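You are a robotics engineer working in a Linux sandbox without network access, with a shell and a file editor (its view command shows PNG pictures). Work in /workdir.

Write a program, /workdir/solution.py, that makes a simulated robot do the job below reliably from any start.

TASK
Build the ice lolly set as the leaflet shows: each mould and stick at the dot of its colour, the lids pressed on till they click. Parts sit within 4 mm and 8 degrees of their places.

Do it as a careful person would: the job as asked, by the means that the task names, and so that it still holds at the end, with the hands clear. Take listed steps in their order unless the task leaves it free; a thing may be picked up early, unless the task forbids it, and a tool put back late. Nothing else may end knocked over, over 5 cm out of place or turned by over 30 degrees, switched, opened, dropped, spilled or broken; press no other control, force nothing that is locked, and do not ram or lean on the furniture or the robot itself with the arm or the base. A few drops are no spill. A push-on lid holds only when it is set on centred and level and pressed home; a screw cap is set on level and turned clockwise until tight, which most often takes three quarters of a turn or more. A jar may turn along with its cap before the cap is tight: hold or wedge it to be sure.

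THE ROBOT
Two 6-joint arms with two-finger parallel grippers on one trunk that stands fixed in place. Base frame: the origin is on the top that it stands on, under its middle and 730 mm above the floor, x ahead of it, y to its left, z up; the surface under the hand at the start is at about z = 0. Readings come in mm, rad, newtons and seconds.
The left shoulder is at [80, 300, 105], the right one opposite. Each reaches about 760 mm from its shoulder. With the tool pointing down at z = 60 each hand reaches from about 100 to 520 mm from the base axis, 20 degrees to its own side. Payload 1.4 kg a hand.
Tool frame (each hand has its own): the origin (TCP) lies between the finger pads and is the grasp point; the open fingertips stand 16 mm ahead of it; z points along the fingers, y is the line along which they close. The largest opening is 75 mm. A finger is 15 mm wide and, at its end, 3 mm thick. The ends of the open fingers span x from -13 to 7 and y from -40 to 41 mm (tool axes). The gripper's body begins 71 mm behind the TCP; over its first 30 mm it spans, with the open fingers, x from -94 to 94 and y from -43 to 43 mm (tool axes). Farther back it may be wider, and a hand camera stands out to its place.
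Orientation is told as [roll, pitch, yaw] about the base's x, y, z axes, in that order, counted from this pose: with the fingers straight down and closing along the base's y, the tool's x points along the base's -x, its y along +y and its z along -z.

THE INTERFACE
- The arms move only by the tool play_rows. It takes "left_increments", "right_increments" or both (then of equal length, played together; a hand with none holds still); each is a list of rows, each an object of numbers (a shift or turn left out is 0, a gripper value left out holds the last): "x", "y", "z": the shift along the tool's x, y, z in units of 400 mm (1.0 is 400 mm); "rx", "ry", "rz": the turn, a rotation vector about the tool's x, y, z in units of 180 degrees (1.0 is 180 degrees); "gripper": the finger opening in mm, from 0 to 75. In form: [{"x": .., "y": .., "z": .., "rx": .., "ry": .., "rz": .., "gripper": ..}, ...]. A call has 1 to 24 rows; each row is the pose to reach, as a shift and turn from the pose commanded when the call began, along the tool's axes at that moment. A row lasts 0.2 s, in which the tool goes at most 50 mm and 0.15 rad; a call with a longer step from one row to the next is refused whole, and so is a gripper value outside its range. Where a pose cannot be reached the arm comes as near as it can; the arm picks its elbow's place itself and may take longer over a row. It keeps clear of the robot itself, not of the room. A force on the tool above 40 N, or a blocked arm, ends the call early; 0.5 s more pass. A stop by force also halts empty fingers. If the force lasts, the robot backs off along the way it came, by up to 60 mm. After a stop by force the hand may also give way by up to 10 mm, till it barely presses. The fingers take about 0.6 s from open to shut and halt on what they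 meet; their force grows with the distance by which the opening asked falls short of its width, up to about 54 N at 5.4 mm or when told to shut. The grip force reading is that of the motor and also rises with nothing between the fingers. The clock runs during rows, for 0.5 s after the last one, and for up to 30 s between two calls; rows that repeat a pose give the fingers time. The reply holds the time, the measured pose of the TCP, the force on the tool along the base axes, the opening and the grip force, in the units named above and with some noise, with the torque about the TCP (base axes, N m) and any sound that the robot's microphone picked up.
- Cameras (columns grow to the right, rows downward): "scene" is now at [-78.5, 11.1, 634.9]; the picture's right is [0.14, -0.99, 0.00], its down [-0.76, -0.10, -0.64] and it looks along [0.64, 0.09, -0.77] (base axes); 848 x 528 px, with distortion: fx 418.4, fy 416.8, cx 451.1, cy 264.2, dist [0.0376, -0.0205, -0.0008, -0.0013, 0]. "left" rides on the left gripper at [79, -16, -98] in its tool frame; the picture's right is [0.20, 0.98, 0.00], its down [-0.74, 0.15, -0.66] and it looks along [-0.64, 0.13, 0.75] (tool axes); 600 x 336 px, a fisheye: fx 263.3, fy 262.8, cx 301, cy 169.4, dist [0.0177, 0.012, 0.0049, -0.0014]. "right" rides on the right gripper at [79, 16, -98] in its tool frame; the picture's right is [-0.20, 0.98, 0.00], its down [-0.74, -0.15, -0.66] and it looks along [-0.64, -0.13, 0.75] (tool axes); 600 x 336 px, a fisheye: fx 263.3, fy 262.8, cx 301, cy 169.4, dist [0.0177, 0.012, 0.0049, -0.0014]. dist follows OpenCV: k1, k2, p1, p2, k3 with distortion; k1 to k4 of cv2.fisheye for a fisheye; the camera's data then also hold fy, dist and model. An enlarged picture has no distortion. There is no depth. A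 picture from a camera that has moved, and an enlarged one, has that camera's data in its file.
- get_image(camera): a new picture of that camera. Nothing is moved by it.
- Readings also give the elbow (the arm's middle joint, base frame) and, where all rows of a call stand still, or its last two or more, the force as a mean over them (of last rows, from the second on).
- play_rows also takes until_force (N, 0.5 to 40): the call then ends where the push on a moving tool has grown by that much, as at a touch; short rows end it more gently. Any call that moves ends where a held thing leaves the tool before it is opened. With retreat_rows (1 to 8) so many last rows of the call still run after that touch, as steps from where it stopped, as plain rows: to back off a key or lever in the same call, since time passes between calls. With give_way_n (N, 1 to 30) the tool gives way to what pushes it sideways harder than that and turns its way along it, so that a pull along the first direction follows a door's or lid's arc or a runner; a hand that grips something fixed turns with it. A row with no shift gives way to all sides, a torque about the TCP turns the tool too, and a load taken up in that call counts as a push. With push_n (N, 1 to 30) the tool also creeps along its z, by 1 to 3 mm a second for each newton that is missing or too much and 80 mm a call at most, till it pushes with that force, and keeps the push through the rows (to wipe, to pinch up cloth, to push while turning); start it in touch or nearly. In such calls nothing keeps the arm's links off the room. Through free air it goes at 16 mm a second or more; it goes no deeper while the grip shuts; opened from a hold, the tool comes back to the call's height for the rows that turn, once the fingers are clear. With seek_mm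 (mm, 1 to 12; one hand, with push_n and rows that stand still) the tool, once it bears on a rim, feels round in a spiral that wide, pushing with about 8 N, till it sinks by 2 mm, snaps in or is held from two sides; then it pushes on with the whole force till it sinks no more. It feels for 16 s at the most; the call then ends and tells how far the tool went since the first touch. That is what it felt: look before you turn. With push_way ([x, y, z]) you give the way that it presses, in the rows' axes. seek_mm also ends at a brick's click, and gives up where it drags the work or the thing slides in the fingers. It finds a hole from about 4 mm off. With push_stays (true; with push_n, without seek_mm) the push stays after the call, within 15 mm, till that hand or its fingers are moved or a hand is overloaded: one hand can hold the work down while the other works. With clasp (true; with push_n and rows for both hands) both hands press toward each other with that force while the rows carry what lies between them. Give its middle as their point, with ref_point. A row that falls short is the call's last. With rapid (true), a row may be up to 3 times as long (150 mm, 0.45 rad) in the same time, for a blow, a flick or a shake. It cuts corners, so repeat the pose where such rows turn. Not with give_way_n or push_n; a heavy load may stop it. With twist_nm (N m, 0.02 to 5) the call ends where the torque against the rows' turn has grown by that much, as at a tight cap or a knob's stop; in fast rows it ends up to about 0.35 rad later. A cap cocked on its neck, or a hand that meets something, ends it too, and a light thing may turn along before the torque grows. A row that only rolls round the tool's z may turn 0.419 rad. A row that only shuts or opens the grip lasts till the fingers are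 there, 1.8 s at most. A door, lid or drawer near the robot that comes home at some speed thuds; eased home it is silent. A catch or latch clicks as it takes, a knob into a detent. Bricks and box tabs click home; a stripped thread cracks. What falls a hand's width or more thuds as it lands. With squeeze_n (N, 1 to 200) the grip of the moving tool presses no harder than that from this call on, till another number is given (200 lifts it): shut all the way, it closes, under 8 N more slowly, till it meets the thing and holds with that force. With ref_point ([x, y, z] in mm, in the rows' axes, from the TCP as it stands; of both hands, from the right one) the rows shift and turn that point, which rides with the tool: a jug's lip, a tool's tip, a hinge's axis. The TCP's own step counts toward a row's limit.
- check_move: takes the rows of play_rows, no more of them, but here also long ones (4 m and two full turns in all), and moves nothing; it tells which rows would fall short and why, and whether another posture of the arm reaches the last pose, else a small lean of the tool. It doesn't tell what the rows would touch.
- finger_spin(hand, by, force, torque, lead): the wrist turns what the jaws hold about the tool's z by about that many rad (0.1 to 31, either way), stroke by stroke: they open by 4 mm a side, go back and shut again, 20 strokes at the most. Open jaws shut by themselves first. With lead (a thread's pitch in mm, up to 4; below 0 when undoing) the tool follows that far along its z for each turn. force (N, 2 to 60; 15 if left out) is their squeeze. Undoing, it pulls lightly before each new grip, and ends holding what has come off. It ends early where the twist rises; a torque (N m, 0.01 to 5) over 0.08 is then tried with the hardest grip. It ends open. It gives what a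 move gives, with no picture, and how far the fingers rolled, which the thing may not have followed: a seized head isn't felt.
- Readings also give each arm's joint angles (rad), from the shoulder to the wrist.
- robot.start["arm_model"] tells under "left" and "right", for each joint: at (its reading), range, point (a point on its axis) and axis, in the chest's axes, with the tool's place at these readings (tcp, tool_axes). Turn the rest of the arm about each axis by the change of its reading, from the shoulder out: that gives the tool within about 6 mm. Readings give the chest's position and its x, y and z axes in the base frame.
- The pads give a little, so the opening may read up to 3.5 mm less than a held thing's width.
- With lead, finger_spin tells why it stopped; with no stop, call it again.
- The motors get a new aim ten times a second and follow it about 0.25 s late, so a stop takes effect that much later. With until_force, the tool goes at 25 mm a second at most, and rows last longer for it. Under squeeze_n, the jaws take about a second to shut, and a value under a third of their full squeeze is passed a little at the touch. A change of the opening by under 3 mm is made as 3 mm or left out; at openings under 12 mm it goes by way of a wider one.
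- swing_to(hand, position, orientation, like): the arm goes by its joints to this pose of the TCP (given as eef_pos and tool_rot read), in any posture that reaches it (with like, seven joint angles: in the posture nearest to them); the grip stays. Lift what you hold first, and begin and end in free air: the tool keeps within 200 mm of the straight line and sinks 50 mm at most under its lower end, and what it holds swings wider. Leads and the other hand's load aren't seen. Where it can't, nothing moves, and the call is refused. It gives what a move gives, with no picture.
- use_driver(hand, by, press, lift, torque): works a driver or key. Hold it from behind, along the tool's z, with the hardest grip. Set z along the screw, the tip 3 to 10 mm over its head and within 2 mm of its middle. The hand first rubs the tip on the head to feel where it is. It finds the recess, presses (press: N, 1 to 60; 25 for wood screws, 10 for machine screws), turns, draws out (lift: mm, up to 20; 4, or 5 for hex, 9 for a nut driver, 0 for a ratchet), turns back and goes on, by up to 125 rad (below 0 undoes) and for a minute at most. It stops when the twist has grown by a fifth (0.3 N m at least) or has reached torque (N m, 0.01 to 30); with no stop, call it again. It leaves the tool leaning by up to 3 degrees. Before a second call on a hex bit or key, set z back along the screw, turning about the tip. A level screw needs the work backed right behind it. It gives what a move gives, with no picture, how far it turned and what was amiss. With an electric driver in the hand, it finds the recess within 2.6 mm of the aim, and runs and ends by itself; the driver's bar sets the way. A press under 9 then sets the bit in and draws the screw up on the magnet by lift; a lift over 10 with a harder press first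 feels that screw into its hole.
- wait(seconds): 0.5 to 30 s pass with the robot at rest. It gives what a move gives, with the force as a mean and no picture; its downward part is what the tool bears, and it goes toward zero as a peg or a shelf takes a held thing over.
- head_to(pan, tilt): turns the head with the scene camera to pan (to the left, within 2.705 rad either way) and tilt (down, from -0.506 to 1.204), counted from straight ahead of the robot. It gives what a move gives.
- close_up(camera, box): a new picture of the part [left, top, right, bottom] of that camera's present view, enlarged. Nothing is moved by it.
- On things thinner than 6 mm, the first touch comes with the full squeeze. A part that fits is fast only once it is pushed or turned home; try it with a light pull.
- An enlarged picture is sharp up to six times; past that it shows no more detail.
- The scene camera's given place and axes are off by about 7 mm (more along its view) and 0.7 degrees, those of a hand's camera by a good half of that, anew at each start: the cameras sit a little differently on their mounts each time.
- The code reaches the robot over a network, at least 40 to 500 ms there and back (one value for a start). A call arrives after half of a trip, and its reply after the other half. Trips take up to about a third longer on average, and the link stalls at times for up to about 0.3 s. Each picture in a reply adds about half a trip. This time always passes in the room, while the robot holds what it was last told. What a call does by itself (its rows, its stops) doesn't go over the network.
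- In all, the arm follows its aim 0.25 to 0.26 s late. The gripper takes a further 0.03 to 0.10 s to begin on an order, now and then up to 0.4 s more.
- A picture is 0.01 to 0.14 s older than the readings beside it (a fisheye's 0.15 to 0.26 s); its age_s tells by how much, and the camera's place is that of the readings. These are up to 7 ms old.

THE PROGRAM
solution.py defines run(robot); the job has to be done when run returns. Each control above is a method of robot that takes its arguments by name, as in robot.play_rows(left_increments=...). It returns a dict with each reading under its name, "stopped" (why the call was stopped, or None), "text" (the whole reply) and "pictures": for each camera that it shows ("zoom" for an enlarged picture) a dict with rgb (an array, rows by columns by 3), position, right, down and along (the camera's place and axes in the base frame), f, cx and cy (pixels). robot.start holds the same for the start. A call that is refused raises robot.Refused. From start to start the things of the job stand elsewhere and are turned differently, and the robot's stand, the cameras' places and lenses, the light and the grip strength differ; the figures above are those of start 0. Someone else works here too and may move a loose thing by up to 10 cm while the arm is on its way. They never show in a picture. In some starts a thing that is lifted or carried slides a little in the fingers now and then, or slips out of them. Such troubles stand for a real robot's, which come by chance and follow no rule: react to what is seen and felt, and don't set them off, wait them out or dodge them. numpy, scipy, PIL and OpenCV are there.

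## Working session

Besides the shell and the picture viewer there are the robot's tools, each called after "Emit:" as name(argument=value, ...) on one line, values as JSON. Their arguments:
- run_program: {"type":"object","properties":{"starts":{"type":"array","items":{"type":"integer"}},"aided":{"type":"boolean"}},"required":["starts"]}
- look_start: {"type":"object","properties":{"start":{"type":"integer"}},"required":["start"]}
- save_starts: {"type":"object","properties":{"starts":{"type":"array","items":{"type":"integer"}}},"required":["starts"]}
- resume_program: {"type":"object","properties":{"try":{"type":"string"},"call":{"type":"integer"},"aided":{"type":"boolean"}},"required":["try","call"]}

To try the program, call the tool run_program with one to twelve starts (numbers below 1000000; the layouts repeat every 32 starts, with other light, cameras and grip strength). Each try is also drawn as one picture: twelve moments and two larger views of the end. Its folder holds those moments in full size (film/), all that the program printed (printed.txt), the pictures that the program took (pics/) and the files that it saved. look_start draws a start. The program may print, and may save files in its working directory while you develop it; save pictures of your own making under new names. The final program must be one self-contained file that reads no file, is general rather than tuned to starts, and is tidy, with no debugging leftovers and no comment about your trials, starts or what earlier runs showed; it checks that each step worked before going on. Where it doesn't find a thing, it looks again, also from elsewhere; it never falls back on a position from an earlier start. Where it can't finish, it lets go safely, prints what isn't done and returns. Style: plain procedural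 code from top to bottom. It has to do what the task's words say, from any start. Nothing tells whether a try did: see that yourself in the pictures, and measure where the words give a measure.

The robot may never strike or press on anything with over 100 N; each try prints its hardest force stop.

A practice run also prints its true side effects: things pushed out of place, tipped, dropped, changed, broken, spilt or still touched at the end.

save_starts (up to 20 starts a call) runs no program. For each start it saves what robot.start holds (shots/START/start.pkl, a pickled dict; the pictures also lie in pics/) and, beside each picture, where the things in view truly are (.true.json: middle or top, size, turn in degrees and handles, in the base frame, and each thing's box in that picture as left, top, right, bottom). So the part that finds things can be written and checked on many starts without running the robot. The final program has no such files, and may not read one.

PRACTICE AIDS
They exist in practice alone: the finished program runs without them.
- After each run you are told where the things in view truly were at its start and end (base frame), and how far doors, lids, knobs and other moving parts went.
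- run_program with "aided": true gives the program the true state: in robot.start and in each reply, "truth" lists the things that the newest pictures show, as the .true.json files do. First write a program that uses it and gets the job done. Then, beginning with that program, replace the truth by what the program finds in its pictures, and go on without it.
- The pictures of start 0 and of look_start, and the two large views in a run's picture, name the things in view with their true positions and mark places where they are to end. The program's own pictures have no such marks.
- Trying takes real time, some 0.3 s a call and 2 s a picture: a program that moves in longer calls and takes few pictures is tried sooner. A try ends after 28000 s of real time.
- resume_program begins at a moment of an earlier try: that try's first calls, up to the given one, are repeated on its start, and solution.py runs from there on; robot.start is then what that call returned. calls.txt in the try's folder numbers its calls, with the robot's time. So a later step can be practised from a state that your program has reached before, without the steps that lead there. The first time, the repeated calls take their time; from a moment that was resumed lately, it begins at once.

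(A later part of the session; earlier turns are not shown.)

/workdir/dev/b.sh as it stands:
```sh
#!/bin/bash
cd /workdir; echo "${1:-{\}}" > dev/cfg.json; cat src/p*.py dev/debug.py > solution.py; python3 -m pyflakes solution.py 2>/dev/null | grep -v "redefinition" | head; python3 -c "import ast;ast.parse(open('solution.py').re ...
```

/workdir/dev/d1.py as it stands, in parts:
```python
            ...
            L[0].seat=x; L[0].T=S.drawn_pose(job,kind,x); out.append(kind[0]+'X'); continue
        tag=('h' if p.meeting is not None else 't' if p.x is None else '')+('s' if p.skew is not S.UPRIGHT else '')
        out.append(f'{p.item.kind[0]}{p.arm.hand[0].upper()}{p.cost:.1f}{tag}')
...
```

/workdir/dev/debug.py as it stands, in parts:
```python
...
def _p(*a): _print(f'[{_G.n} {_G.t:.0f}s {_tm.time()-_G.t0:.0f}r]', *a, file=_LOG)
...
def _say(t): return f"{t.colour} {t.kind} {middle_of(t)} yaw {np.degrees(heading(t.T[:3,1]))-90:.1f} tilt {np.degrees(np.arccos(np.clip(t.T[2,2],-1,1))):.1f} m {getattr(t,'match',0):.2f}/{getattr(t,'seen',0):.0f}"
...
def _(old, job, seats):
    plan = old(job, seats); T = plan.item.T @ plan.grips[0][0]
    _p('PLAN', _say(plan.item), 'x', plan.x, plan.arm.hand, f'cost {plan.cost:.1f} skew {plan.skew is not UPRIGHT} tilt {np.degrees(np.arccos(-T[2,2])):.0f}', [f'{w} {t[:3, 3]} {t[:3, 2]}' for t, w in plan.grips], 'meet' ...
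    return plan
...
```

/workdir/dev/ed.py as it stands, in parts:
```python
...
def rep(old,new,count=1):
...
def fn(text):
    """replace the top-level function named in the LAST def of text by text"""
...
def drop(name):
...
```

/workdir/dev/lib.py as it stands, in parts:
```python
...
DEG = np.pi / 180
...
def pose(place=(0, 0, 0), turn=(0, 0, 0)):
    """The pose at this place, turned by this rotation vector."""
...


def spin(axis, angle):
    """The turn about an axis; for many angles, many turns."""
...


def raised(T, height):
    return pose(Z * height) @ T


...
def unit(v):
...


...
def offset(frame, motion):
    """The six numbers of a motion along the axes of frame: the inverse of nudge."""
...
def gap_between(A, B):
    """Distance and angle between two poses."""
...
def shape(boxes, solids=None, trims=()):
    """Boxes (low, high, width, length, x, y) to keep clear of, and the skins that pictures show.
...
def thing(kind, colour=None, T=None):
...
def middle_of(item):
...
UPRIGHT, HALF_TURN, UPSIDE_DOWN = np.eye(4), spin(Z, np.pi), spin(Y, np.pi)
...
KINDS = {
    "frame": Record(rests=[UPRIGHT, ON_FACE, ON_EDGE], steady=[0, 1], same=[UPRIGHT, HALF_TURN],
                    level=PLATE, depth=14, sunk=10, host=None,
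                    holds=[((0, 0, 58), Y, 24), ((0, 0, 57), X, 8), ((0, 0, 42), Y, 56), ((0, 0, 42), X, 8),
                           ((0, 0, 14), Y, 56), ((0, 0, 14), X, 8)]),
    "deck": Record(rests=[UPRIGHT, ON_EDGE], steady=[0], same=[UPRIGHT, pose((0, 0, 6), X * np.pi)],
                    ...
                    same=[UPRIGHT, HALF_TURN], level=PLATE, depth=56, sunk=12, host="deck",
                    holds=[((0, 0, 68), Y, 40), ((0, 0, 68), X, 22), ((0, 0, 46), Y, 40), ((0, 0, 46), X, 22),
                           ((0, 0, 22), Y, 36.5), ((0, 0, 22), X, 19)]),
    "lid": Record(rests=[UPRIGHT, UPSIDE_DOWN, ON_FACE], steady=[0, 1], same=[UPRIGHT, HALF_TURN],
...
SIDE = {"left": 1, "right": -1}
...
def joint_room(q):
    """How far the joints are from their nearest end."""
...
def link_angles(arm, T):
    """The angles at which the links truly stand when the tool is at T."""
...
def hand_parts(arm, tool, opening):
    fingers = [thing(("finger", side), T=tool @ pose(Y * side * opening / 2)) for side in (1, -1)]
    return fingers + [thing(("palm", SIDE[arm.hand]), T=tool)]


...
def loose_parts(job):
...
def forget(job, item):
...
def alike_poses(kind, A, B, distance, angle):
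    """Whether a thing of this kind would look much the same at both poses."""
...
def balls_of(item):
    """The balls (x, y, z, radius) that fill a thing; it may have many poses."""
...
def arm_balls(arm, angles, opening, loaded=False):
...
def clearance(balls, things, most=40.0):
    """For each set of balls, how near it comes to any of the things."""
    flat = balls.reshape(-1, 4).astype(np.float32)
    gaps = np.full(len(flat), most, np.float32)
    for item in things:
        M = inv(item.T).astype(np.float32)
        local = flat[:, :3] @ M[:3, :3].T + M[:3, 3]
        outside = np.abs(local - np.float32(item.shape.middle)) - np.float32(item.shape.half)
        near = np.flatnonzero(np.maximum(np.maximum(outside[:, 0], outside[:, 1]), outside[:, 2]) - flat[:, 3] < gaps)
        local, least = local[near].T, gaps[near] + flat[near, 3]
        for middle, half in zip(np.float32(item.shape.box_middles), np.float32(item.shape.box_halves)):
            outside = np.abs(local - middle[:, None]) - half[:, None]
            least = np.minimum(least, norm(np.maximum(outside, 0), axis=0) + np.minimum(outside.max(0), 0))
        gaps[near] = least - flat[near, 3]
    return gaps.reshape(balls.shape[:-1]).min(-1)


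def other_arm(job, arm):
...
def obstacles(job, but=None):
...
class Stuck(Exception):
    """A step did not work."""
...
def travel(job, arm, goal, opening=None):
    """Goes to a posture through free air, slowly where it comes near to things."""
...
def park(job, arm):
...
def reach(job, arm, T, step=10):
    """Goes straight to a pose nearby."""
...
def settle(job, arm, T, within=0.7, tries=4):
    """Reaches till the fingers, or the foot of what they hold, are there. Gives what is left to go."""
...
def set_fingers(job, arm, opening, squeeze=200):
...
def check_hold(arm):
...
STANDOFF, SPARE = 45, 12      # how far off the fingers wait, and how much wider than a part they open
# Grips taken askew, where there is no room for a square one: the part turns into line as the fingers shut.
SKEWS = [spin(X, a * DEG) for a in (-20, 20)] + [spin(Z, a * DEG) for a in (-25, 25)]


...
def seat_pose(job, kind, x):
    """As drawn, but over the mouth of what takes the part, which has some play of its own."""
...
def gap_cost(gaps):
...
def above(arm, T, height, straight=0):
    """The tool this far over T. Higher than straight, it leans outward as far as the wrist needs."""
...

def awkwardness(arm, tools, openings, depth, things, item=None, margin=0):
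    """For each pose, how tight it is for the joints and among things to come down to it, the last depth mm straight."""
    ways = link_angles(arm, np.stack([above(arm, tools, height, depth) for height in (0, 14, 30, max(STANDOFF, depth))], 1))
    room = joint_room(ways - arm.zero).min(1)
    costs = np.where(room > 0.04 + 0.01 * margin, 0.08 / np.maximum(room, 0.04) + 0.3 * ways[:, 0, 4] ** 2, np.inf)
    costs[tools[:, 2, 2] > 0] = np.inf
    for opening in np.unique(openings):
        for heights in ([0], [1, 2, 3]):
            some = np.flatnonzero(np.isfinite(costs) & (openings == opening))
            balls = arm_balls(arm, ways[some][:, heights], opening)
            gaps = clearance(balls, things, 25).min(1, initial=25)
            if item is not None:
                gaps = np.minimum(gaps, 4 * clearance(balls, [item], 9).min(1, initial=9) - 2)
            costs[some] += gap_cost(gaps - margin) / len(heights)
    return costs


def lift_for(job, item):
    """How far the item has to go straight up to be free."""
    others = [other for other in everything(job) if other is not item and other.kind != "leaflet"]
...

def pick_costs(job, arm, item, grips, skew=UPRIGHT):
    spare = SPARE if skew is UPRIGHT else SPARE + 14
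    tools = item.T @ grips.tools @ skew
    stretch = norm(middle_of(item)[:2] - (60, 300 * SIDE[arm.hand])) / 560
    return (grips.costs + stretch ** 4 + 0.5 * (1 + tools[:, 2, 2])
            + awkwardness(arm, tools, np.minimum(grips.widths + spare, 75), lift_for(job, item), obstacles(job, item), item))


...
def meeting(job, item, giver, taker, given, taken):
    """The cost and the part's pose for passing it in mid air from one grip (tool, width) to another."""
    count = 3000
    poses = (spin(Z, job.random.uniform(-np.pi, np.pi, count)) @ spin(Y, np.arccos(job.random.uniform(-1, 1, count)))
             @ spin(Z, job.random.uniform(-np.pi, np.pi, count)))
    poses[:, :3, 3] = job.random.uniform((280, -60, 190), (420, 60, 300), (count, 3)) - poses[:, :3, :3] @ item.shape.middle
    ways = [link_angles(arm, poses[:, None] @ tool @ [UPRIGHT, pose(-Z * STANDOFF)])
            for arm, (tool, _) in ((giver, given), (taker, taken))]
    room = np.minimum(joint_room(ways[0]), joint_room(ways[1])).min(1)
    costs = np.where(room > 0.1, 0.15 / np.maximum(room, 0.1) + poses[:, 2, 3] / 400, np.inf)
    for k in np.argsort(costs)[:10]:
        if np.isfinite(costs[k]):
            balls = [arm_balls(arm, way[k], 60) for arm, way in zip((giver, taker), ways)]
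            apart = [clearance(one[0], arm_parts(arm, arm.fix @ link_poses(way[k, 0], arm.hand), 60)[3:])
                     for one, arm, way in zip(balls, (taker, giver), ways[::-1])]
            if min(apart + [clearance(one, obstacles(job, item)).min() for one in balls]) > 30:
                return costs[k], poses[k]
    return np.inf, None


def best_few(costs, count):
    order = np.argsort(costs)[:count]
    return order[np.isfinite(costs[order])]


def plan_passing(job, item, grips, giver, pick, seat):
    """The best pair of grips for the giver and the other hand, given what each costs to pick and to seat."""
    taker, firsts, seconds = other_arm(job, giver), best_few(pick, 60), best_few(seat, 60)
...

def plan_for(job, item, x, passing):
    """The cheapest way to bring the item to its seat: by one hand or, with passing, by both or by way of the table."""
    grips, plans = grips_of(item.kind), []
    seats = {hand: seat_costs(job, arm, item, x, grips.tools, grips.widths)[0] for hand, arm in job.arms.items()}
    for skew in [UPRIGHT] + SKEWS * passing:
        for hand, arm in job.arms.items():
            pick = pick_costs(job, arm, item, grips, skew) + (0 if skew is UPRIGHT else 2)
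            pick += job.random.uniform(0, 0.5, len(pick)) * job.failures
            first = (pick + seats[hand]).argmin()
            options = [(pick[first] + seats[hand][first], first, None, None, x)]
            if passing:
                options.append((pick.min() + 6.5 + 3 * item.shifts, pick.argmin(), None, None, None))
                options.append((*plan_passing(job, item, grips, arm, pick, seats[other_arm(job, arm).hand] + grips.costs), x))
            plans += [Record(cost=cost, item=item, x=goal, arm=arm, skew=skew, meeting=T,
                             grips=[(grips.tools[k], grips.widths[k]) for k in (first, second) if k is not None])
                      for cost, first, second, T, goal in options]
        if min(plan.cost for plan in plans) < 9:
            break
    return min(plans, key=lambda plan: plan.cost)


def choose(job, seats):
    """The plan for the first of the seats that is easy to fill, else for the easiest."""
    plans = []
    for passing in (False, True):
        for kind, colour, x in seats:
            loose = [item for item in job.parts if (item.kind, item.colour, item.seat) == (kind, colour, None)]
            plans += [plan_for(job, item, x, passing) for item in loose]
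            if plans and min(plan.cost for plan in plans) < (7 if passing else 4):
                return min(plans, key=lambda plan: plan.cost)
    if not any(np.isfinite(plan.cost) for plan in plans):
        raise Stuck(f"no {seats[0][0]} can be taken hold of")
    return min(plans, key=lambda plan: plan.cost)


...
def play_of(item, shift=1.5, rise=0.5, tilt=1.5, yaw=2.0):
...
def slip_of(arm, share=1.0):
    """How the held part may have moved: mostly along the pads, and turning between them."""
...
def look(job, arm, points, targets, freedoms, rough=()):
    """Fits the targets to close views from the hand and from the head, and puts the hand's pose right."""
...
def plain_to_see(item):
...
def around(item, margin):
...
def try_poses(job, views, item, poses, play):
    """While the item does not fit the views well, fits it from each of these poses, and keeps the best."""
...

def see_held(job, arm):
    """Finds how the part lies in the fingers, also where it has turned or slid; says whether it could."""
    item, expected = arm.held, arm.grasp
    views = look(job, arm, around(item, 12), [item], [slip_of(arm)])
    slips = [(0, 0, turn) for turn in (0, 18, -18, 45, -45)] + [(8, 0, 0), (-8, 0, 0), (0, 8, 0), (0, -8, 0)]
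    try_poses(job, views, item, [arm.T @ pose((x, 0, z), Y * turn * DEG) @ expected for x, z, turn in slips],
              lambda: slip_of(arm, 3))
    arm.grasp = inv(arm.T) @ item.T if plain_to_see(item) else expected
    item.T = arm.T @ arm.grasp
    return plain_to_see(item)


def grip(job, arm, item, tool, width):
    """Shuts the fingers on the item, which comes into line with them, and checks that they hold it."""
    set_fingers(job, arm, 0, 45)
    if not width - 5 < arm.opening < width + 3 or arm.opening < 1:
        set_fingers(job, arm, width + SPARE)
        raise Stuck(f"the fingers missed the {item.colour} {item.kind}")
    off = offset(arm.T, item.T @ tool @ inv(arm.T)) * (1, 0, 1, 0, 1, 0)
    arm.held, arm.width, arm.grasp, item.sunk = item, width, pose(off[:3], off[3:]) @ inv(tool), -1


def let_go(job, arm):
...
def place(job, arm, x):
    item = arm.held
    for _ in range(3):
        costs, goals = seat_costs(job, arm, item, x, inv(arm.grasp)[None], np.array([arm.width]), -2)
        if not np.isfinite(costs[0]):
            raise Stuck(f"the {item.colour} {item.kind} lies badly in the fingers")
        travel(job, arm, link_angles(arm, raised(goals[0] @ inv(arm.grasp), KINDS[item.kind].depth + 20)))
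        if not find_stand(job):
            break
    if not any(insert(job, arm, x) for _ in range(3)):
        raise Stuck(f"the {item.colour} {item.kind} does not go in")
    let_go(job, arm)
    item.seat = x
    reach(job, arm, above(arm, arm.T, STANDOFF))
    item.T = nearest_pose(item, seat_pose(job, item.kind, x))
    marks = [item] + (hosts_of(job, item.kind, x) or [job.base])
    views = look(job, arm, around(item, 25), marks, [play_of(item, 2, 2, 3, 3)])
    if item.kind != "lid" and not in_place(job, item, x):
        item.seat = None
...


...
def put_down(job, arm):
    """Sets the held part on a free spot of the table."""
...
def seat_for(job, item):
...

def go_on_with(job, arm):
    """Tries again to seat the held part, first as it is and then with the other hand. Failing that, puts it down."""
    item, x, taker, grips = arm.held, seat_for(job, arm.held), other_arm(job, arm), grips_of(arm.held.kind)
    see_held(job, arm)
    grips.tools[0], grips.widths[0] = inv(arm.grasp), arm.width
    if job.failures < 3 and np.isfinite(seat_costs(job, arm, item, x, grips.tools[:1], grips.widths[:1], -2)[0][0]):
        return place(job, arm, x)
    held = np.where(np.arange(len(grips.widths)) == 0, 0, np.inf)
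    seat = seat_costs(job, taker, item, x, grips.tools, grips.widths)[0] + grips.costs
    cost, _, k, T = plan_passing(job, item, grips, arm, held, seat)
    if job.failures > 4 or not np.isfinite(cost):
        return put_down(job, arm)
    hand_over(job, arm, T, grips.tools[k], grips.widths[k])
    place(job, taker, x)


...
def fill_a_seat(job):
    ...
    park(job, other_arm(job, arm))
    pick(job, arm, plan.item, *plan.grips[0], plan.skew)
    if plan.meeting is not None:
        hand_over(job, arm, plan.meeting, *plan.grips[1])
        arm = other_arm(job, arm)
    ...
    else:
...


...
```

```bash
cd /workdir; cp -r src src_bak2; cd dev; cat > e1.py <<'EOF'
from ed import *
rep('''def raised(T, height):
    return pose(Z * height) @ T
''','''def slide(axis, distance):
    """The shift along an axis; for many distances, many shifts."""
    return np.eye(4) + np.asarray(distance, float)[..., None, None] * (pose(axis) - np.eye(4))


def raised(T, height):
    return slide(Z, height) @ T
''')
rep("T=tool @ pose(Y * side * opening / 2))","T=tool @ slide(Y, side * opening / 2))")
rep('''# Grips taken askew, where there is no room for a square one: the part turns into line as the fingers shut.
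SKEWS = [spin(X, a * DEG) for a in (-20, 20)] + [spin(Z, a * DEG) for a in (-25, 25)]
''','''# A grip: the tool's pose in the part's axes and the width that it holds; the same as the fingers come to the part.
GRIP = [("tool", float, (4, 4)), ("width", float), ("coming", float, (4, 4)), ("opening", float), ("cost", float)]
''')
fn('''
def grips_of(job, kind, count=2000, skew=0.0):
    """Ways to hold a part, drawn by lot. Where the fingers come askew, it turns into line as they shut."""
    grips, holds = np.recarray(count, GRIP), KINDS[kind].holds
    rank = job.random.integers(len(holds), size=count)
    places, lines, grips.width = (np.array(column, float)[rank] for column in zip(*holds))
    y = lines * job.random.choice((-1, 1), (count, 1))
    z = unit(np.cross(y, np.where(np.abs(y[:, 2:]) < 0.9, Z, X)))
    frames = np.tile(UPRIGHT, (count, 1, 1))
    frames[:, :3] = np.stack([np.cross(y, z), y, z, places], 2)
    pitch, short = job.random.uniform((-np.pi, 2), (np.pi, 13), (count, 2)).T
    roll, yaw = job.random.uniform(-skew, skew, (2, count)) * job.random.integers(2, size=(2, count))
    tools, askew = spin(Y, pitch) @ slide(X, 2) @ slide(Z, -short), np.hypot(roll, yaw)
    grips.tool, grips.coming = frames @ tools, frames @ spin(Z, yaw) @ spin(X, roll) @ tools
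    grips.opening = np.minimum(grips.width / np.cos(askew) + 20 * np.tan(askew) + SPARE, 75)
    grips.cost = 0.6 * rank / len(holds) + 0.02 * short + 0.15 * np.maximum(short - 10, 0) + (askew / (13 * DEG)) ** 2
    return grips
''')
fn('''
def awkwardness(arm, tools, openings, depth, things, item=None, margin=0):
    """For each pose, how tight it is for the joints and among things to come down to it, the last depth mm straight."""
    costs = np.full(len(tools), np.inf)
    reached = np.flatnonzero((joint_room(link_angles(arm, tools) - arm.zero) > 0.04) & (tools[:, 2, 2] < 0))
    for some in np.array_split(reached, len(reached) // 400 + 1):
        ways = link_angles(arm, np.stack([above(arm, tools[some], height, depth)
                                          for height in (0, 14, 30, max(STANDOFF, depth))], 1))
        room = joint_room(ways - arm.zero).min(1)
        costs[some] = np.where(room > 0.04 + 0.01 * margin, 0.08 / np.maximum(room, 0.04) + 0.3 * ways[:, 0, 4] ** 2, np.inf)
        for heights in ([0], [1, 2, 3]):
            ways, some = ways[np.isfinite(costs[some])], some[np.isfinite(costs[some])]
            balls = arm_balls(arm, ways[:, heights], openings[some, None])
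            gaps = clearance(balls, things, 25).min(1)
            if item is not None:
                gaps = np.minimum(gaps, 4 * clearance(balls, [item], 9).min(1) - 2)
            costs[some] += gap_cost(gaps - margin) / len(heights)
    return costs
''')
drop('best_few')
rep('''def pick_costs(job, arm, item, grips, skew=UPRIGHT):
''','''def best_few(costs, count):
    order = np.argsort(costs)[:count]
    return order[np.isfinite(costs[order])]


def picks_for(job, arm, item, grips):
''')
fn('''
def picks_for(job, arm, item, grips):
    """Those of the grips with which the arm can pick the item up, the easiest first."""
    tools, stretch = item.T @ grips.coming, norm(middle_of(item)[:2] - (60, 300 * SIDE[arm.hand])) / 560
    grips.cost += awkwardness(arm, tools, grips.opening, lift_for(job, item), obstacles(job, item), item)
    grips.cost += stretch ** 4 + 0.5 * (1 + tools[:, 2, 2]) + job.random.uniform(0, 0.5, len(grips)) * job.failures
    return grips[best_few(grips.cost, 1000)]
''')
fn('''
def seat_costs(job, arm, item, x, grips, margin=1.5):
    """For each grip, the cost of seating the part with it, and the pose of the part that is best for that."""
    goals = seat_pose(job, item.kind, x) @ KINDS[item.kind].same
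    costs = np.array([awkwardness(arm, goal @ grips.tool, grips.width + 9, KINDS[item.kind].depth + 20,
                                  obstacles(job, item), thing(item.kind, T=goal), margin) for goal in goals])
    # With the fingers too steep or too flat, the wrist gives way under a push.
    tilts = np.arccos(np.clip(-(goals[:, None] @ grips.tool)[..., 2, 2], -1, 1))
    costs += (6 if item.kind == "lid" else 1) * (tilts - 15 * DEG) ** 2
    return costs.min(0), goals[costs.argmin(0)]
''')
rep('''    """The cost and the part's pose for passing it in mid air from one grip (tool, width) to another."""''','''    """The cost and the part's pose for passing it in mid air from one grip to another."""''')
rep('''    ways = [link_angles(arm, poses[:, None] @ tool @ [UPRIGHT, pose(-Z * STANDOFF)])
            for arm, (tool, _) in ((giver, given), (taker, taken))]''','''    ways = [link_angles(arm, poses[:, None] @ grip.tool @ slide(Z, [0, -STANDOFF]))
            for arm, grip in ((giver, given), (taker, taken))]''')
fn('''
def plan_passing(job, item, x, giver, firsts):
    """The best plan for passing the item from one of these grips to the other hand, which seats it; there may be none."""
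    taker, seconds, pairs = other_arm(job, giver), grips_of(job, item.kind), []
    seconds.cost += seat_costs(job, taker, item, x, seconds)[0]
    seconds = seconds[best_few(seconds.cost, 100)]
    balls = [balls_of(part) for part in hand_parts(taker, seconds.tool, seconds.opening)]
    for first in firsts:
        hand = hand_parts(giver, first.tool, first.width + SPARE)
        gaps = np.minimum(clearance(np.concatenate(balls, -2), hand), clearance(balls[2], hand) - 15)
        costs = first.cost + seconds.cost + 2 * gap_cost((gaps - 3) / 2)
        pairs += [(costs[k], first, seconds[k]) for k in best_few(costs, 2)]
    plans = []
    for cost, first, second in sorted(pairs, key=lambda pair: pair[0])[:40]:
        more, T = meeting(job, item, giver, taker, first, second)
        if T is not None:
            plans.append(Record(cost=cost + more, item=item, x=x, arm=giver, grip=first, meeting=T, second=second))
        if len(plans) == 4:
            break
    return plans
''')
rep('''    """The best plan for passing the item from one of these grips to the other hand, which seats it; there may be none."""''','''    """Plans for passing the item from one of these grips to the other hand, which seats it."""''')
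rep('''def plan_for(job, item, x, passing):
''','''def cheapest(plans):
    return min(plans, key=lambda plan: plan.cost, default=Record(cost=np.inf))


def plan_for(job, item, x, passing):
''')
fn('''
def plan_for(job, item, x, thorough):
    """The cheapest way to bring the item to its seat: by one hand or, if thorough, also by both or by way of the table."""
    plans = []
    for count, skew in [(2000, 0), (40000, 24 * DEG)][:1 + thorough]:
        for arm in job.arms.values():
            picks = picks_for(job, arm, item, grips_of(job, item.kind, count, skew))
            costs = picks.cost + seat_costs(job, arm, item, x, picks)[0]
            options = [(costs[k], picks[k], x) for k in best_few(costs, 1)]
            if thorough and len(picks):
                options.append((picks[0].cost + 6.5 + 3 * item.shifts, picks[0], None))
                plans += plan_passing(job, item, x, arm, picks[:100])
            plans += [Record(cost=cost, item=item, x=goal, arm=arm, grip=grip, meeting=None) for cost, grip, goal in options]
        if cheapest(plans).cost < 6:
            break
    return cheapest(plans)
''')
fn('''
def choose(job, seats):
    """The plan for the first of the seats that is easy to fill, else for the easiest."""
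    plans = []
    for thorough in (False, True):
        for kind, colour, x in seats:
            plans += [plan_for(job, item, x, thorough) for item in loose_parts(job) if (item.kind, item.colour) == (kind, colour)]
            if cheapest(plans).cost < (7 if thorough else 4):
                return cheapest(plans)
    if cheapest(plans).cost == np.inf:
        raise Stuck(f"no {seats[0][0]} can be taken hold of")
    return cheapest(plans)
''')
# handling
rep('''def see_held(job, arm):''','''def see_held(job, arm, *others):''')
rep('''    """Finds how the part lies in the fingers, also where it has turned or slid; says whether it could."""''','''    """Finds how the part lies in the fingers, also where it has slid or lies in one of the other ways; says whether it could."""''')
rep('''    try_poses(job, views, item, [arm.T @ pose((x, 0, z), Y * turn * DEG) @ expected for x, z, turn in slips],
              lambda: slip_of(arm, 3))''','''    grasps = [*others] + [pose((x, 0, z), Y * turn * DEG) @ expected for x, z, turn in slips]
    try_poses(job, views, item, arm.T @ grasps, lambda: slip_of(arm, 3))''')
fn('''
def grip(job, arm, item, tool, width):
    pass
''')
rep('''def grip(job, arm, item, tool, width):
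    pass
''','''def take_hold(job, arm, item, grip):
    """Shuts the fingers on the item, which comes into line with them, and checks that they hold it."""
    set_fingers(job, arm, 0, 45)
    if not max(grip.width - 5, 1) < arm.opening < grip.opening - SPARE + 3:
        set_fingers(job, arm, grip.opening)
        raise Stuck(f"the fingers missed the {item.colour} {item.kind}")
    off = offset(arm.T, item.T @ grip.coming @ inv(arm.T)) * (1, 0, 1, 0, 1, 0)
    arm.held, arm.width, arm.grasp, item.sunk = item, grip.width, pose(off[:3], off[3:]) @ inv(grip.tool), -1


def present_grip(arm):
    return np.rec.array([(inv(arm.grasp), arm.width, inv(arm.grasp), arm.width + SPARE, 0)], GRIP)
''')
fn('''
def pick(job, arm, item, grip):
    expected = item.T
    travel(job, arm, link_angles(arm, above(arm, item.T @ grip.coming, STANDOFF)), grip.opening)
    settle(job, arm, above(arm, item.T @ grip.coming, STANDOFF - 8), 3, 2)
    views = look(job, arm, around(item, 12), [item], [play_of(item, 4, 0.5, 2, 4)], (5,))
    try_poses(job, views, item, [expected], lambda: play_of(item, 12, 3, 10, 12))
    if not plain_to_see(item):
        forget(job, item)
        raise Stuck(f"the {item.colour} {item.kind} is not where it was")
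    if not alike_poses(item.kind, item.T, expected, 9, 12 * DEG):
        raise Stuck(f"the {item.colour} {item.kind} has moved")
    T, foot, lift = item.T @ grip.coming, item.T[:3, 3], lift_for(job, item) + 4
    settle(job, arm, above(arm, T, 24), 1.5, 3)
    if norm(settle(job, arm, T, 1.1, 4)) > 5:
        raise Stuck(f"something is in the way of the {item.colour} {item.kind}")
    take_hold(job, arm, item, grip)
    T = pose(np.clip(foot - (arm.T @ arm.grasp)[:3, 3], -2, 2)) @ arm.T
    reach(job, arm, above(arm, T, max(lift, STANDOFF), lift), 7)
    check_hold(arm)
    see_held(job, arm, inv(grip.coming) @ grip.tool @ arm.grasp)
''')
fn('''
def hand_over(job, plan):
    """The other hand takes the part, which is held up for it."""
    item, giver, taker, grip = plan.item, plan.arm, other_arm(job, plan.arm), plan.second
    travel(job, giver, link_angles(giver, plan.meeting @ inv(giver.grasp)))
    see_held(job, giver)
    travel(job, taker, link_angles(taker, item.T @ grip.tool @ slide(Z, -STANDOFF)), grip.opening)
    look(job, taker, around(item, 12), [item], [play_of(item, 2, 2, 2, 2)], (4,))
    giver.grasp = inv(giver.T) @ item.T
    check_hold(giver)
    if not plain_to_see(item):
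        raise Stuck(f"the {taker.hand} camera does not make out the {item.colour} {item.kind}")
    settle(job, taker, item.T @ grip.tool @ slide(Z, -22), 1.5, 3)
    if norm(settle(job, taker, item.T @ grip.tool, 0.8, 3)) > 4:
        raise Stuck("the hands are in each other's way")
    take_hold(job, taker, item, grip)
    let_go(job, giver)
    reach(job, giver, giver.T @ slide(Z, -STANDOFF))
    check_hold(taker)
    park(job, giver)
    see_held(job, taker)
''')
rep("seat_costs(job, arm, item, x, inv(arm.grasp)[None], np.array([arm.width]), -2)","seat_costs(job, arm, item, x, present_grip(arm), -2)")
fn('''
def go_on_with(job, arm):
    """Tries again to seat the held part, first as it is and then with the other hand. Failing that, puts it down."""
    item, x = arm.held, seat_for(job, arm.held)
    see_held(job, arm)
    if job.failures < 3 and np.isfinite(seat_costs(job, arm, item, x, present_grip(arm), -2)[0][0]):
        return place(job, arm, x)
    plan = cheapest(plan_passing(job, item, x, arm, present_grip(arm)))
    if job.failures > 4 or plan.cost == np.inf:
        return put_down(job, arm)
    hand_over(job, plan)
    place(job, other_arm(job, arm), x)
''')
rep('''    pick(job, arm, plan.item, *plan.grips[0], plan.skew)
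    if plan.meeting is not None:
        hand_over(job, arm, plan.meeting, *plan.grips[1])''','''    pick(job, arm, plan.item, plan.grip)
    if plan.meeting is not None:
        hand_over(job, plan)''')
rep('''    return gaps.reshape(balls.shape[:-1]).min(-1)''','''    return gaps.reshape(balls.shape[:-1]).min(-1, initial=most)''')
rep('''                    holds=[((0, 0, 68), Y, 40), ((0, 0, 68), X, 22), ((0, 0, 46), Y, 40), ((0, 0, 46), X, 22),
                           ((0, 0, 22), Y, 36.5), ((0, 0, 22), X, 19)]),''','''                    holds=[((0, 0, z), line, min(width, foot + z / 7)) for z in (68, 57, 46, 35, 24, 13)
                           for line, width, foot in ((Y, 40, 33), (X, 22, 16))]),''')
rep('''    plan = old(job, seats); T = plan.item.T @ plan.grips[0][0]
    _p('PLAN', _say(plan.item), 'x', plan.x, plan.arm.hand, f'cost {plan.cost:.1f} skew {plan.skew is not UPRIGHT} tilt {np.degrees(np.arccos(-T[2,2])):.0f}', [f'{w} {t[:3, 3]} {t[:3, 2]}' for t, w in plan.grips], 'meet' if plan.meeting is not None else '')''','''    plan = old(job, seats); T = plan.item.T @ plan.grip.coming
    _p('PLAN', _say(plan.item), 'x', plan.x, plan.arm.hand, f'cost {plan.cost:.1f} skew {np.degrees(gap_between(plan.grip.tool, plan.grip.coming)[1]):.0f} tilt {np.degrees(np.arccos(-T[2,2])):.0f}', [f'{g.width:.0f} {g.tool[:3, 3]} {g.tool[:3, 2]}' for g in [plan.grip] + ([plan.second] if plan.meeting is not None else [])], 'meet' if plan.meeting is not None else '')''')
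EOF
python3 e1.py; sed -i "s/('s' if p.skew is not S.UPRIGHT else '')/(f's{np.degrees(S.gap_between(p.grip.tool,p.grip.coming)[1]):.0f}' if S.gap_between(p.grip.tool,p.grip.coming)[1]>0.01 else '')/" d1.py; time python3 d1.py "[0,1]"
```

```text
0 fR1.2 fR1.1 dR1.4 mL2.9 mL2.1 mL2.6 mL5.9h mL5.4s8 lL2.6 lL2.5 lL2.6 lL2.8 lL2.9 sL2.2 sL1.2 sL1.3 sL1.3 sL1.4 fR1.2 10s
1 fR1.2 fR1.1 dR1.4 mL2.5 mL2.6 mL2.5 mL4.7 mL6.8hs7 lL2.6 lL2.5 lL3.2 lL3.8 lL4.2 sL2.3 sL1.2 sL1.3 sL1.2 sL1.3 fR1.2 9s
real	0m19.450s
user	0m33.547s
sys	0m0.239s
```

```bash
cd /workdir/dev; export OMP_NUM_THREADS=1 OPENBLAS_NUM_THREADS=1; (NOBUILD=1 python3 d1.py "range(2,17)" > ../tmp/o1.txt &  NOBUILD=1 python3 d1.py "range(17,32)" > ../tmp/o2.txt; wait); cat ../tmp/o1.txt ../tmp/o2.txt
```

```text
2 fR1.2 fR1.3 dR1.5 mL3.0 mL3.0 mL2.4 mL4.5s7 mL4.9 lL2.9 lL3.0 lL2.9 lL3.0 lL3.8 sL1.8 sL1.6 sL1.8 sL1.6 sL1.8 fR1.2 10s
3 fR1.2 fR1.1 dR1.4 mL2.8 mL3.0 mL3.3 mL2.4 mL6.1s17 lL2.8 lL2.9 lL2.9 lL3.1 lL4.4 sL2.0 sL1.5 sL1.8 sL1.6 sL1.8 fR2.5 11s
4 fR1.2 fR1.1 dR1.5 mL2.8 mL3.7 mL2.6 mL3.1 mL2.4 lL3.0 lL2.9 lL3.0 lL2.8 lL3.5 sL2.2 sL1.7 sL2.0 sL1.6 sL1.9 fR1.7 7s
5 fR1.2 fR1.1 dR1.5 mL2.9 mL3.0 mL2.6 mL2.9 mL6.2hs1 lR3.1 lL2.9 lL3.0 lL2.9 lL3.2 sL2.0 sL1.7 sL2.2 sL1.9 sL2.2 fR1.8 9s
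6 fR1.2 fR1.1 dR1.5 mL2.5 mL2.9 mL2.2 mL4.3h mL5.8 lL2.6 lL2.5 lL2.5 lL2.5 lL3.7 sL2.6 sL1.3 sL1.4 sL1.5 sL1.7 fR1.2 8s
7 fR1.4 fR1.2 dR1.5 mL2.8 mL3.1 mL2.8 mL3.0 mL5.8s8 lL3.0 lL3.1 lL2.9 lL4.0 lL4.9s5 sR3.1 sL1.6 sL1.8 sL1.6 sL1.7 fR1.3 13s
8 fR1.3 fR0.9 dR1.5 mL3.1 mL2.6 mL2.3 mL7.5hs7 mL7.4hs7 lL2.8 lL2.7 lL2.7 lL3.9 lL4.0 sL2.1 sL1.3 sL1.6 sL1.5 sL1.8 fR2.1 12s
       7.5hs7 red mould [285.7 515.4  10.6] yaw 83 tilt 87 m 0.90 seen 307
       7.4hs7 yellow mould [430.  516.   10.6] yaw -270 tilt 87 m 0.71 seen 294
9 fR1.5 fR1.0 dR1.7 mL3.2 mL3.0 mL2.4 mL2.4 mL6.9h lL2.8 lL2.8 lL2.7 lL2.8 lL7.4s5 sL1.7 sL1.5 sL1.9 sL1.8 sL2.1 fR1.8 9s
       7.4s5 white lid [654.4 314.    7.5] yaw 66 tilt 0 m 0.99 seen 218
10 fR1.2 fR1.3 dR1.4 mL2.3 mL4.8 mL4.6s15 mL4.4 mL7.3hs7 lL2.8 lL2.9 lL2.8 lL2.9 lL2.9 sL1.7 sL1.4 sL1.7 sL1.4 sL1.5 fR1.5 18s
       7.3hs7 orange mould [532.9 442.1  10.6] yaw 70 tilt 87 m 0.92 seen 250
11 fR1.2 fR1.2 dR1.5 mL2.5 mL2.6 mL2.4 mL3.6 mL4.8 lR2.9 lL2.9 lL2.8 lL2.9 lL3.1 sL1.7 sL1.5 sL1.8 sL1.6 sL1.8 fR1.9 9s
12 fR1.2 fR1.2 dR1.5 mL2.6 mL2.8 mL2.3 mL2.3 mL2.8 lL2.9 lL2.9 lL3.0 lL3.1 lL2.5 sL1.8 sL1.4 sL1.7 sL1.5 sL1.8 fR1.2 7s
13 fR1.4 fR1.5 dR1.5 mL2.7 mL2.5 mL3.2 mL2.2 mL4.8s14 lL2.8 lL2.8 lL2.8 lL3.0 lL3.5 sL1.9 sL1.5 sL1.6 sL1.3 sL1.4 fR2.2 9s
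14 fR1.2 fR1.2 dR1.4 mL2.8 mL3.1 mL2.3 mL4.9s15 mL7.5hs4 lL2.9 lL2.9 lL2.9 lL2.9 lL2.9 sL1.8 sL1.4 sL1.6 sL1.4 sL1.5 fR1.8 12s
       7.5hs4 orange mould [534.8 440.8  10.6] yaw 67 tilt 87 m 0.89 seen 192
15 fR1.2 fR1.2 dR1.6 mL4.0 mL2.9 mL2.5 mL3.7 mL2.5 lL2.8 lL2.9 lL2.8 lL2.9 lL4.9 sL1.7 sL1.6 sL2.0 sL1.8 sL2.1 fR2.1 6s
16 fR1.3 fR1.1 dR1.6 mL2.4 mL2.2 mL2.2 mL6.6h mL7.4hs3 lL2.5 lL2.6 lL2.9 lL2.8 lL2.9 sL2.3 sL1.3 sL1.4 sL1.5 sL1.8 fR1.1 9s
       7.4hs3 orange mould [519.5 506.1  10.6] yaw 4 tilt 87 m 0.95 seen 263
17 fR1.2 fR1.2 dR1.5 mL2.5 mL3.6 mL3.3 mL2.4 mL7.9hs6 lL2.8 lL2.8 lL2.9 lL2.8 lL3.2 sL2.0 sL1.6 sL1.8 sL1.7 sL2.0 fR1.1 9s
       7.9hs6 orange mould [584.7 380.8  10.6] yaw 35 tilt 87 m 0.97 seen 239
18 fR1.2 fR1.3 dR1.5 mL2.5 mL3.7 mL3.0 mL2.7 mL7.2h lL2.9 lL2.9 lL2.9 lL2.8 lL3.1 sL1.7 sL1.5 sL1.8 sL1.5 sL1.7 fR1.5 9s
       7.2h yellow mould [470.1 438.6  10.6] yaw 83 tilt 87 m 0.88 seen 280
19 fR1.4 fR1.4 dR1.6 mL2.8 mL3.1 mL3.7 mL2.9 mL3.2 lL2.9 lL2.9 lL2.8 lL2.9 lL3.0 sL2.5 sL1.5 sL1.9 sL1.6 sL1.7 fR1.2 7s
20 fR1.3 fR1.1 dR1.6 mL3.2 mL2.6 mL3.3 mL3.7s7 mL5.1s10 lR2.9 lL3.1 lL3.3 lL3.1 lL3.4 sL2.5 sL2.4 sL2.0 sL3.4 sL2.8 fR2.2 12s
21 fR1.4 fR1.2 dR1.6 mL2.5 mL2.7 mL3.3 mL3.0 mL6.9h lL2.8 lL2.7 lL2.8 lL2.8 lL3.5 sL1.6 sL1.4 sL1.8 sL1.6 sL1.9 fR2.1 8s
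22 fR1.1 fR1.1 dR1.6 mL2.8 mL2.3 mL2.9 mL2.6 mL6.5s7 lL2.6 lL2.6 lL2.6 lL2.9 lL3.0 sL2.4 sL1.3 sL1.5 sL1.5 sL1.8 fR1.1 10s
23 fR1.2 fR1.3 dR1.5 mL3.6 mL3.4 mL3.0 mL4.3 mL6.9h lL3.0 lL3.0 lL3.0 lL3.1 lL3.8 sL2.4 sL1.5 sL1.8 sL1.6 sL1.7 fR1.2 14s
24 fR1.2 fR1.2 dR1.5 mL3.0 mL2.5 mL2.4 mL3.6 mL2.4 lL2.9 lL2.9 lL2.8 lL3.0 lL3.2 sL1.6 sL1.8 sL1.8 sL1.7 sL1.8 fR1.6 7s
25 fR1.3 fR1.1 dR1.8 mL3.3 mL2.5 mL2.9 mL3.3 mL4.0 lL2.7 lL2.9 lL3.3 lL3.3 lL3.7 sL2.5 sL2.2 sL2.0 sL2.7 sL2.7s8 fR1.8 15s
26 fR1.2 fR1.3 dR1.5 mL2.4 mL3.1 mL3.7 mL3.0 mL5.1s2 lL3.0 lL2.9 lL3.0 lL3.7 lL3.8 sL1.8 sL1.5 sL1.8 sL1.6 sL1.8 fR1.7 9s
27 fR1.3 fR1.4 dR1.5 mL2.7 mL3.0 mL2.4 mL5.3h mL7.4hs12 lL2.9 lL2.9 lL2.8 lL2.8 lL6.7 sL2.3 sL1.5 sL1.6 sL1.4 sL1.4 fR1.3 10s
       7.4hs12 purple mould [273.3 498.4  19.5] yaw -200 tilt 86 m 0.74 seen 277
28 fR1.2 fR1.1 dR1.6 mL3.2 mL3.7 mL4.2 mL5.4 mL5.0 lL3.0 lL3.0 lL2.5 lL3.1 lL3.2 sL2.0 sL1.7 sL2.5 sL2.0 sL2.7 fR1.2 11s
29 fR1.2 fR1.1 dR1.4 mL2.6 mL3.7 mL5.8 mL4.0s8 mL4.0s8 lR2.7 lL3.1 lL2.9 lL3.4 lL5.9s8 sR3.1 sL1.7 sL1.9 sL1.7 sL1.8 fR1.9 23s
30 fR1.4 fR1.1 dR1.6 mL3.5 mL3.5 mL2.6 mL5.1h mL6.9h lL2.1 lL3.0 lL3.1 lL3.6 lL4.4 sL2.1 sL1.7 sL2.4 sL1.9 sL2.1 fR1.3 9s
31 fR1.2 fR1.2 dR1.8 mL2.1 mL2.3 mL2.4 mL2.6 mL3.9 lL2.6 lL2.5 lL2.5 lL4.3s13 lL3.9s8 sL2.2 sL1.2 sL1.3 sL1.3 sL1.4 fR1.4 15s
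```

```bash
cd /workdir/dev; ./b.sh '{}'
```

```text
{}
```

Emit:
run_program(starts=[1,8,10,9])

```text
start 1: the program ran to its end; ended at 809 s after 674 calls; force stops 1, the hardest at 40 N; side effects: none; picture: runs/036_start1/film.png
truly, at the start (base frame, mm): lolly stand base middle [331.0, 42.0, 13.0], turned -79.0 degrees; end frame middle [370.0, -266.0, 43.0], turned 0.0 degrees; end frame middle [435.0, -266.0, 43.0], turned 0.0 degrees; mould deck middle [340.0, -170.0, 24.0], turned 0.0 degrees; lolly mould middle [360.0, 466.0, 38.0], turned -90.0 degrees; lolly stick middle [393.0, 344.0, 58.0], turned 0.0 degrees; lolly mould middle [527.0, 409.0, 38.0], turned -147.0 degrees; lolly stick middle [287.0, 344.0, 58.0], turned 0.0 degrees; lolly mould middle [280.0, 500.0, 38.0], turned -67.0 degrees; lolly stick middle [449.0, 344.0, 58.0], turned 0.0 degrees; lolly mould middle [394.0, 418.0, 47.0], turned 0.0 degrees; lolly stick middle [341.0, 344.0, 58.0], turned 0.0 degrees; lolly mould middle [233.0, 489.0, 11.0], turned -89.0 degrees; lolly stick middle [233.0, 344.0, 58.0], turned 0.0 degrees; lolly filler middle [281.0, -351.0, 32.0], turned 62.0 degrees; drip lid middle [282.0, 291.0, 17.0], turned -12.0 degrees
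truly, at the end (base frame, mm): lolly stand base middle [331.0, 42.0, 13.0], turned -79.0 degrees; end frame middle [305.0, 171.0, 46.0], turned 101.0 degrees; end frame middle [357.0, -88.0, 46.0], turned 101.0 degrees; mould deck middle [332.0, 41.0, 65.0], turned -79.0 degrees; lolly mould middle [311.0, 139.0, 50.0], turned -79.0 degrees; lolly stick middle [422.0, 443.0, 58.0], turned 0.0 degrees; lolly mould middle [320.0, 101.0, 50.0], turned 101.0 degrees; lolly stick middle [314.0, 444.0, 58.0], turned 0.0 degrees; lolly mould middle [328.0, 60.0, 50.0], turned -79.0 degrees; lolly stick middle [476.0, 444.0, 58.0], turned 0.0 degrees; lolly mould middle [336.0, 21.0, 50.0], turned -79.0 degrees; lolly stick middle [368.0, 444.0, 58.0], turned 0.0 degrees; lolly mould middle [343.0, -18.0, 50.0], turned -79.0 degrees; lolly stick middle [260.0, 445.0, 58.0], turned 0.0 degrees; lolly filler middle [281.0, -351.0, 32.0], turned 62.0 degrees; drip lid middle [320.0, 101.0, 89.0], turned 102.0 degrees
Trying again: the red mould lies badly in the fingers
Trying again: something is in the way of the white lid
Trying again: something is in the way of the white lid
Trying again: the left arm was stopped: stopped in row 7 (left hand): the force on the tool passed its limit at 40 N (the readings are from after the stop); the commanded pose is now the measured one
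Trying again: the white lid is not where it was
Trying again: something is in the way of the white lid
Trying again: something is in the way of the white lid
Trying again: something is in the way of the white lid
Giving up: the left arm cannot reach that far
Not in place: orange stick, pink filler, purple stick, yellow stick, red stick, green stick, white lid
seated 12 calls 674 real 748

start 8: the program ran to its end; ended at 857 s after 728 calls; force stops 0; side effects: none; picture: runs/036_start8/film.png
truly, at the start (base frame, mm): lolly stand base middle [330.0, 50.0, 13.0], turned -90.0 degrees; end frame middle [359.0, -290.0, 43.0], turned -5.0 degrees; end frame middle [424.0, -296.0, 43.0], turned -5.0 degrees; mould deck middle [337.0, -192.0, 24.0], turned -5.0 degrees; lolly mould middle [342.0, 437.0, 47.0], turned 0.0 degrees; lolly stick middle [395.0, 364.0, 58.0], turned 0.0 degrees; lolly mould middle [499.0, 405.0, 38.0], turned 138.0 degrees; lolly stick middle [289.0, 363.0, 58.0], turned 0.0 degrees; lolly mould middle [286.0, 509.0, 11.0], turned 84.0 degrees; lolly stick middle [451.0, 364.0, 58.0], turned 0.0 degrees; lolly mould middle [430.0, 508.0, 11.0], turned -87.0 degrees; lolly stick middle [343.0, 363.0, 58.0], turned 0.0 degrees; lolly mould middle [188.0, 473.0, 38.0], turned -23.0 degrees; lolly stick middle [235.0, 363.0, 58.0], turned 0.0 degrees; lolly filler middle [276.0, -359.0, 13.0], turned -161.0 degrees; drip lid middle [253.0, 274.0, 17.0], turned -4.0 degrees
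truly, at the end (base frame, mm): lolly stand base middle [330.0, 50.0, 13.0], turned -90.0 degrees; end frame middle [330.0, -82.0, 46.0], turned 90.0 degrees; end frame middle [330.0, 181.0, 46.0], turned 90.0 degrees; mould deck middle [330.0, 49.0, 65.0], turned -90.0 degrees; lolly mould middle [330.0, 149.0, 50.0], turned -90.0 degrees; lolly stick middle [330.0, 149.0, 85.0], turned -89.0 degrees; lolly mould middle [330.0, 109.0, 50.0], turned 90.0 degrees; lolly stick middle [330.0, 109.0, 85.0], turned -90.0 degrees; lolly mould middle [330.0, 69.0, 50.0], turned -90.0 degrees; lolly stick middle [330.0, 69.0, 85.0], turned -89.0 degrees; lolly mould middle [330.0, 29.0, 50.0], turned -90.0 degrees; lolly stick middle [330.0, 29.0, 85.0], turned -90.0 degrees; lolly mould middle [330.0, -11.0, 50.0], turned -90.0 degrees; lolly stick middle [330.0, -11.0, 85.0], turned -93.0 degrees; lolly filler middle [331.0, -53.0, 66.0], turned 15.0 degrees; drip lid middle [330.0, 29.0, 89.0], turned -91.0 degrees
The set is built.
seated 19 calls 728 real 821

start 10: the program ran to its end; ended at 1065 s after 829 calls; force stops 0; side effects: none; picture: runs/036_start10/film.png
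truly, at the start (base frame, mm): lolly stand base middle [378.0, -4.0, 13.0], turned -83.0 degrees; end frame middle [411.0, -310.0, 43.0], turned 1.0 degrees; end frame middle [476.0, -310.0, 43.0], turned 1.0 degrees; mould deck middle [380.0, -215.0, 24.0], turned 1.0 degrees; lolly mould middle [378.0, 460.0, 38.0], turned 137.0 degrees; lolly stick middle [443.0, 294.0, 58.0], turned 0.0 degrees; lolly mould middle [529.0, 453.0, 11.0], turned 70.0 degrees; lolly stick middle [337.0, 294.0, 58.0], turned 0.0 degrees; lolly mould middle [336.0, 368.0, 47.0], turned 0.0 degrees; lolly stick middle [499.0, 294.0, 58.0], turned 0.0 degrees; lolly mould middle [460.0, 457.0, 38.0], turned -44.0 degrees; lolly stick middle [391.0, 294.0, 58.0], turned 0.0 degrees; lolly mould middle [202.0, 411.0, 38.0], turned -154.0 degrees; lolly stick middle [283.0, 294.0, 58.0], turned 0.0 degrees; lolly filler middle [431.0, -418.0, 32.0], turned -8.0 degrees; drip lid middle [336.0, 216.0, 17.0], turned 0.0 degrees
truly, at the end (base frame, mm): lolly stand base middle [378.0, -4.0, 13.0], turned -83.0 degrees; end frame middle [364.0, 127.0, 46.0], turned 97.0 degrees; end frame middle [394.0, -135.0, 46.0], turned 97.0 degrees; mould deck middle [379.0, -4.0, 65.0], turned -83.0 degrees; lolly mould middle [368.0, 95.0, 50.0], turned 97.0 degrees; lolly stick middle [369.0, 95.0, 85.0], turned -83.0 degrees; lolly mould middle [373.0, 55.0, 50.0], turned -83.0 degrees; lolly stick middle [373.0, 55.0, 85.0], turned -83.0 degrees; lolly mould middle [377.0, 15.0, 50.0], turned -83.0 degrees; lolly stick middle [378.0, 15.0, 85.0], turned -83.0 degrees; lolly mould middle [382.0, -25.0, 50.0], turned -83.0 degrees; lolly stick middle [382.0, -25.0, 85.0], turned -83.0 degrees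; lolly mould middle [386.0, -64.0, 50.0], turned 97.0 degrees; lolly stick middle [387.0, -64.0, 85.0], turned -84.0 degrees; lolly filler middle [391.0, -106.0, 66.0], turned 163.0 degrees; drip lid middle [386.0, -64.0, 89.0], turned 97.0 degrees
Trying again: the left arm cannot reach that far
Trying again: the left arm cannot reach that far
Trying again: the left arm cannot reach that far
The set is built.
seated 19 calls 829 real 988

start 9: the program ran to its end; ended at 797 s after 737 calls; force stops 0; side effects: none; picture: runs/036_start9/film.png
truly, at the start (base frame, mm): lolly stand base middle [380.0, 63.0, 13.0], turned -90.0 degrees; end frame middle [393.0, -276.0, 43.0], turned 7.0 degrees; end frame middle [457.0, -267.0, 43.0], turned 7.0 degrees; mould deck middle [351.0, -184.0, 24.0], turned 7.0 degrees; lolly mould middle [390.0, 418.0, 47.0], turned 0.0 degrees; lolly stick middle [443.0, 344.0, 58.0], turned 0.0 degrees; lolly mould middle [593.0, 417.0, 11.0], turned 171.0 degrees; lolly stick middle [337.0, 344.0, 58.0], turned 0.0 degrees; lolly mould middle [336.0, 418.0, 47.0], turned 0.0 degrees; lolly stick middle [499.0, 344.0, 58.0], turned 0.0 degrees; lolly mould middle [409.0, 481.0, 38.0], turned 116.0 degrees; lolly stick middle [391.0, 344.0, 58.0], turned 0.0 degrees; lolly mould middle [270.0, 468.0, 38.0], turned 128.0 degrees; lolly stick middle [283.0, 344.0, 58.0], turned 0.0 degrees; lolly filler middle [494.0, -55.0, 32.0], turned 151.0 degrees; drip lid middle [336.0, 266.0, 17.0], turned 0.0 degrees
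truly, at the end (base frame, mm): lolly stand base middle [380.0, 63.0, 13.0], turned -90.0 degrees; end frame middle [380.0, 195.0, 46.0], turned 90.0 degrees; end frame middle [380.0, -69.0, 46.0], turned 90.0 degrees; mould deck middle [381.0, 63.0, 65.0], turned -90.0 degrees; lolly mould middle [381.0, 163.0, 50.0], turned -90.0 degrees; lolly stick middle [381.0, 163.0, 85.0], turned -89.0 degrees; lolly mould middle [381.0, 122.0, 50.0], turned 90.0 degrees; lolly stick middle [381.0, 122.0, 85.0], turned -90.0 degrees; lolly mould middle [381.0, 83.0, 50.0], turned -90.0 degrees; lolly stick middle [381.0, 83.0, 85.0], turned -89.0 degrees; lolly mould middle [380.0, 43.0, 50.0], turned 90.0 degrees; lolly stick middle [380.0, 43.0, 85.0], turned -89.0 degrees; lolly mould middle [380.0, 3.0, 50.0], turned 90.0 degrees; lolly stick middle [380.0, 3.0, 85.0], turned -90.0 degrees; lolly filler middle [381.0, -39.0, 66.0], turned 126.0 degrees; drip lid middle [380.0, 43.0, 89.0], turned -91.0 degrees
The set is built.
seated 19 calls 737 real 783
```

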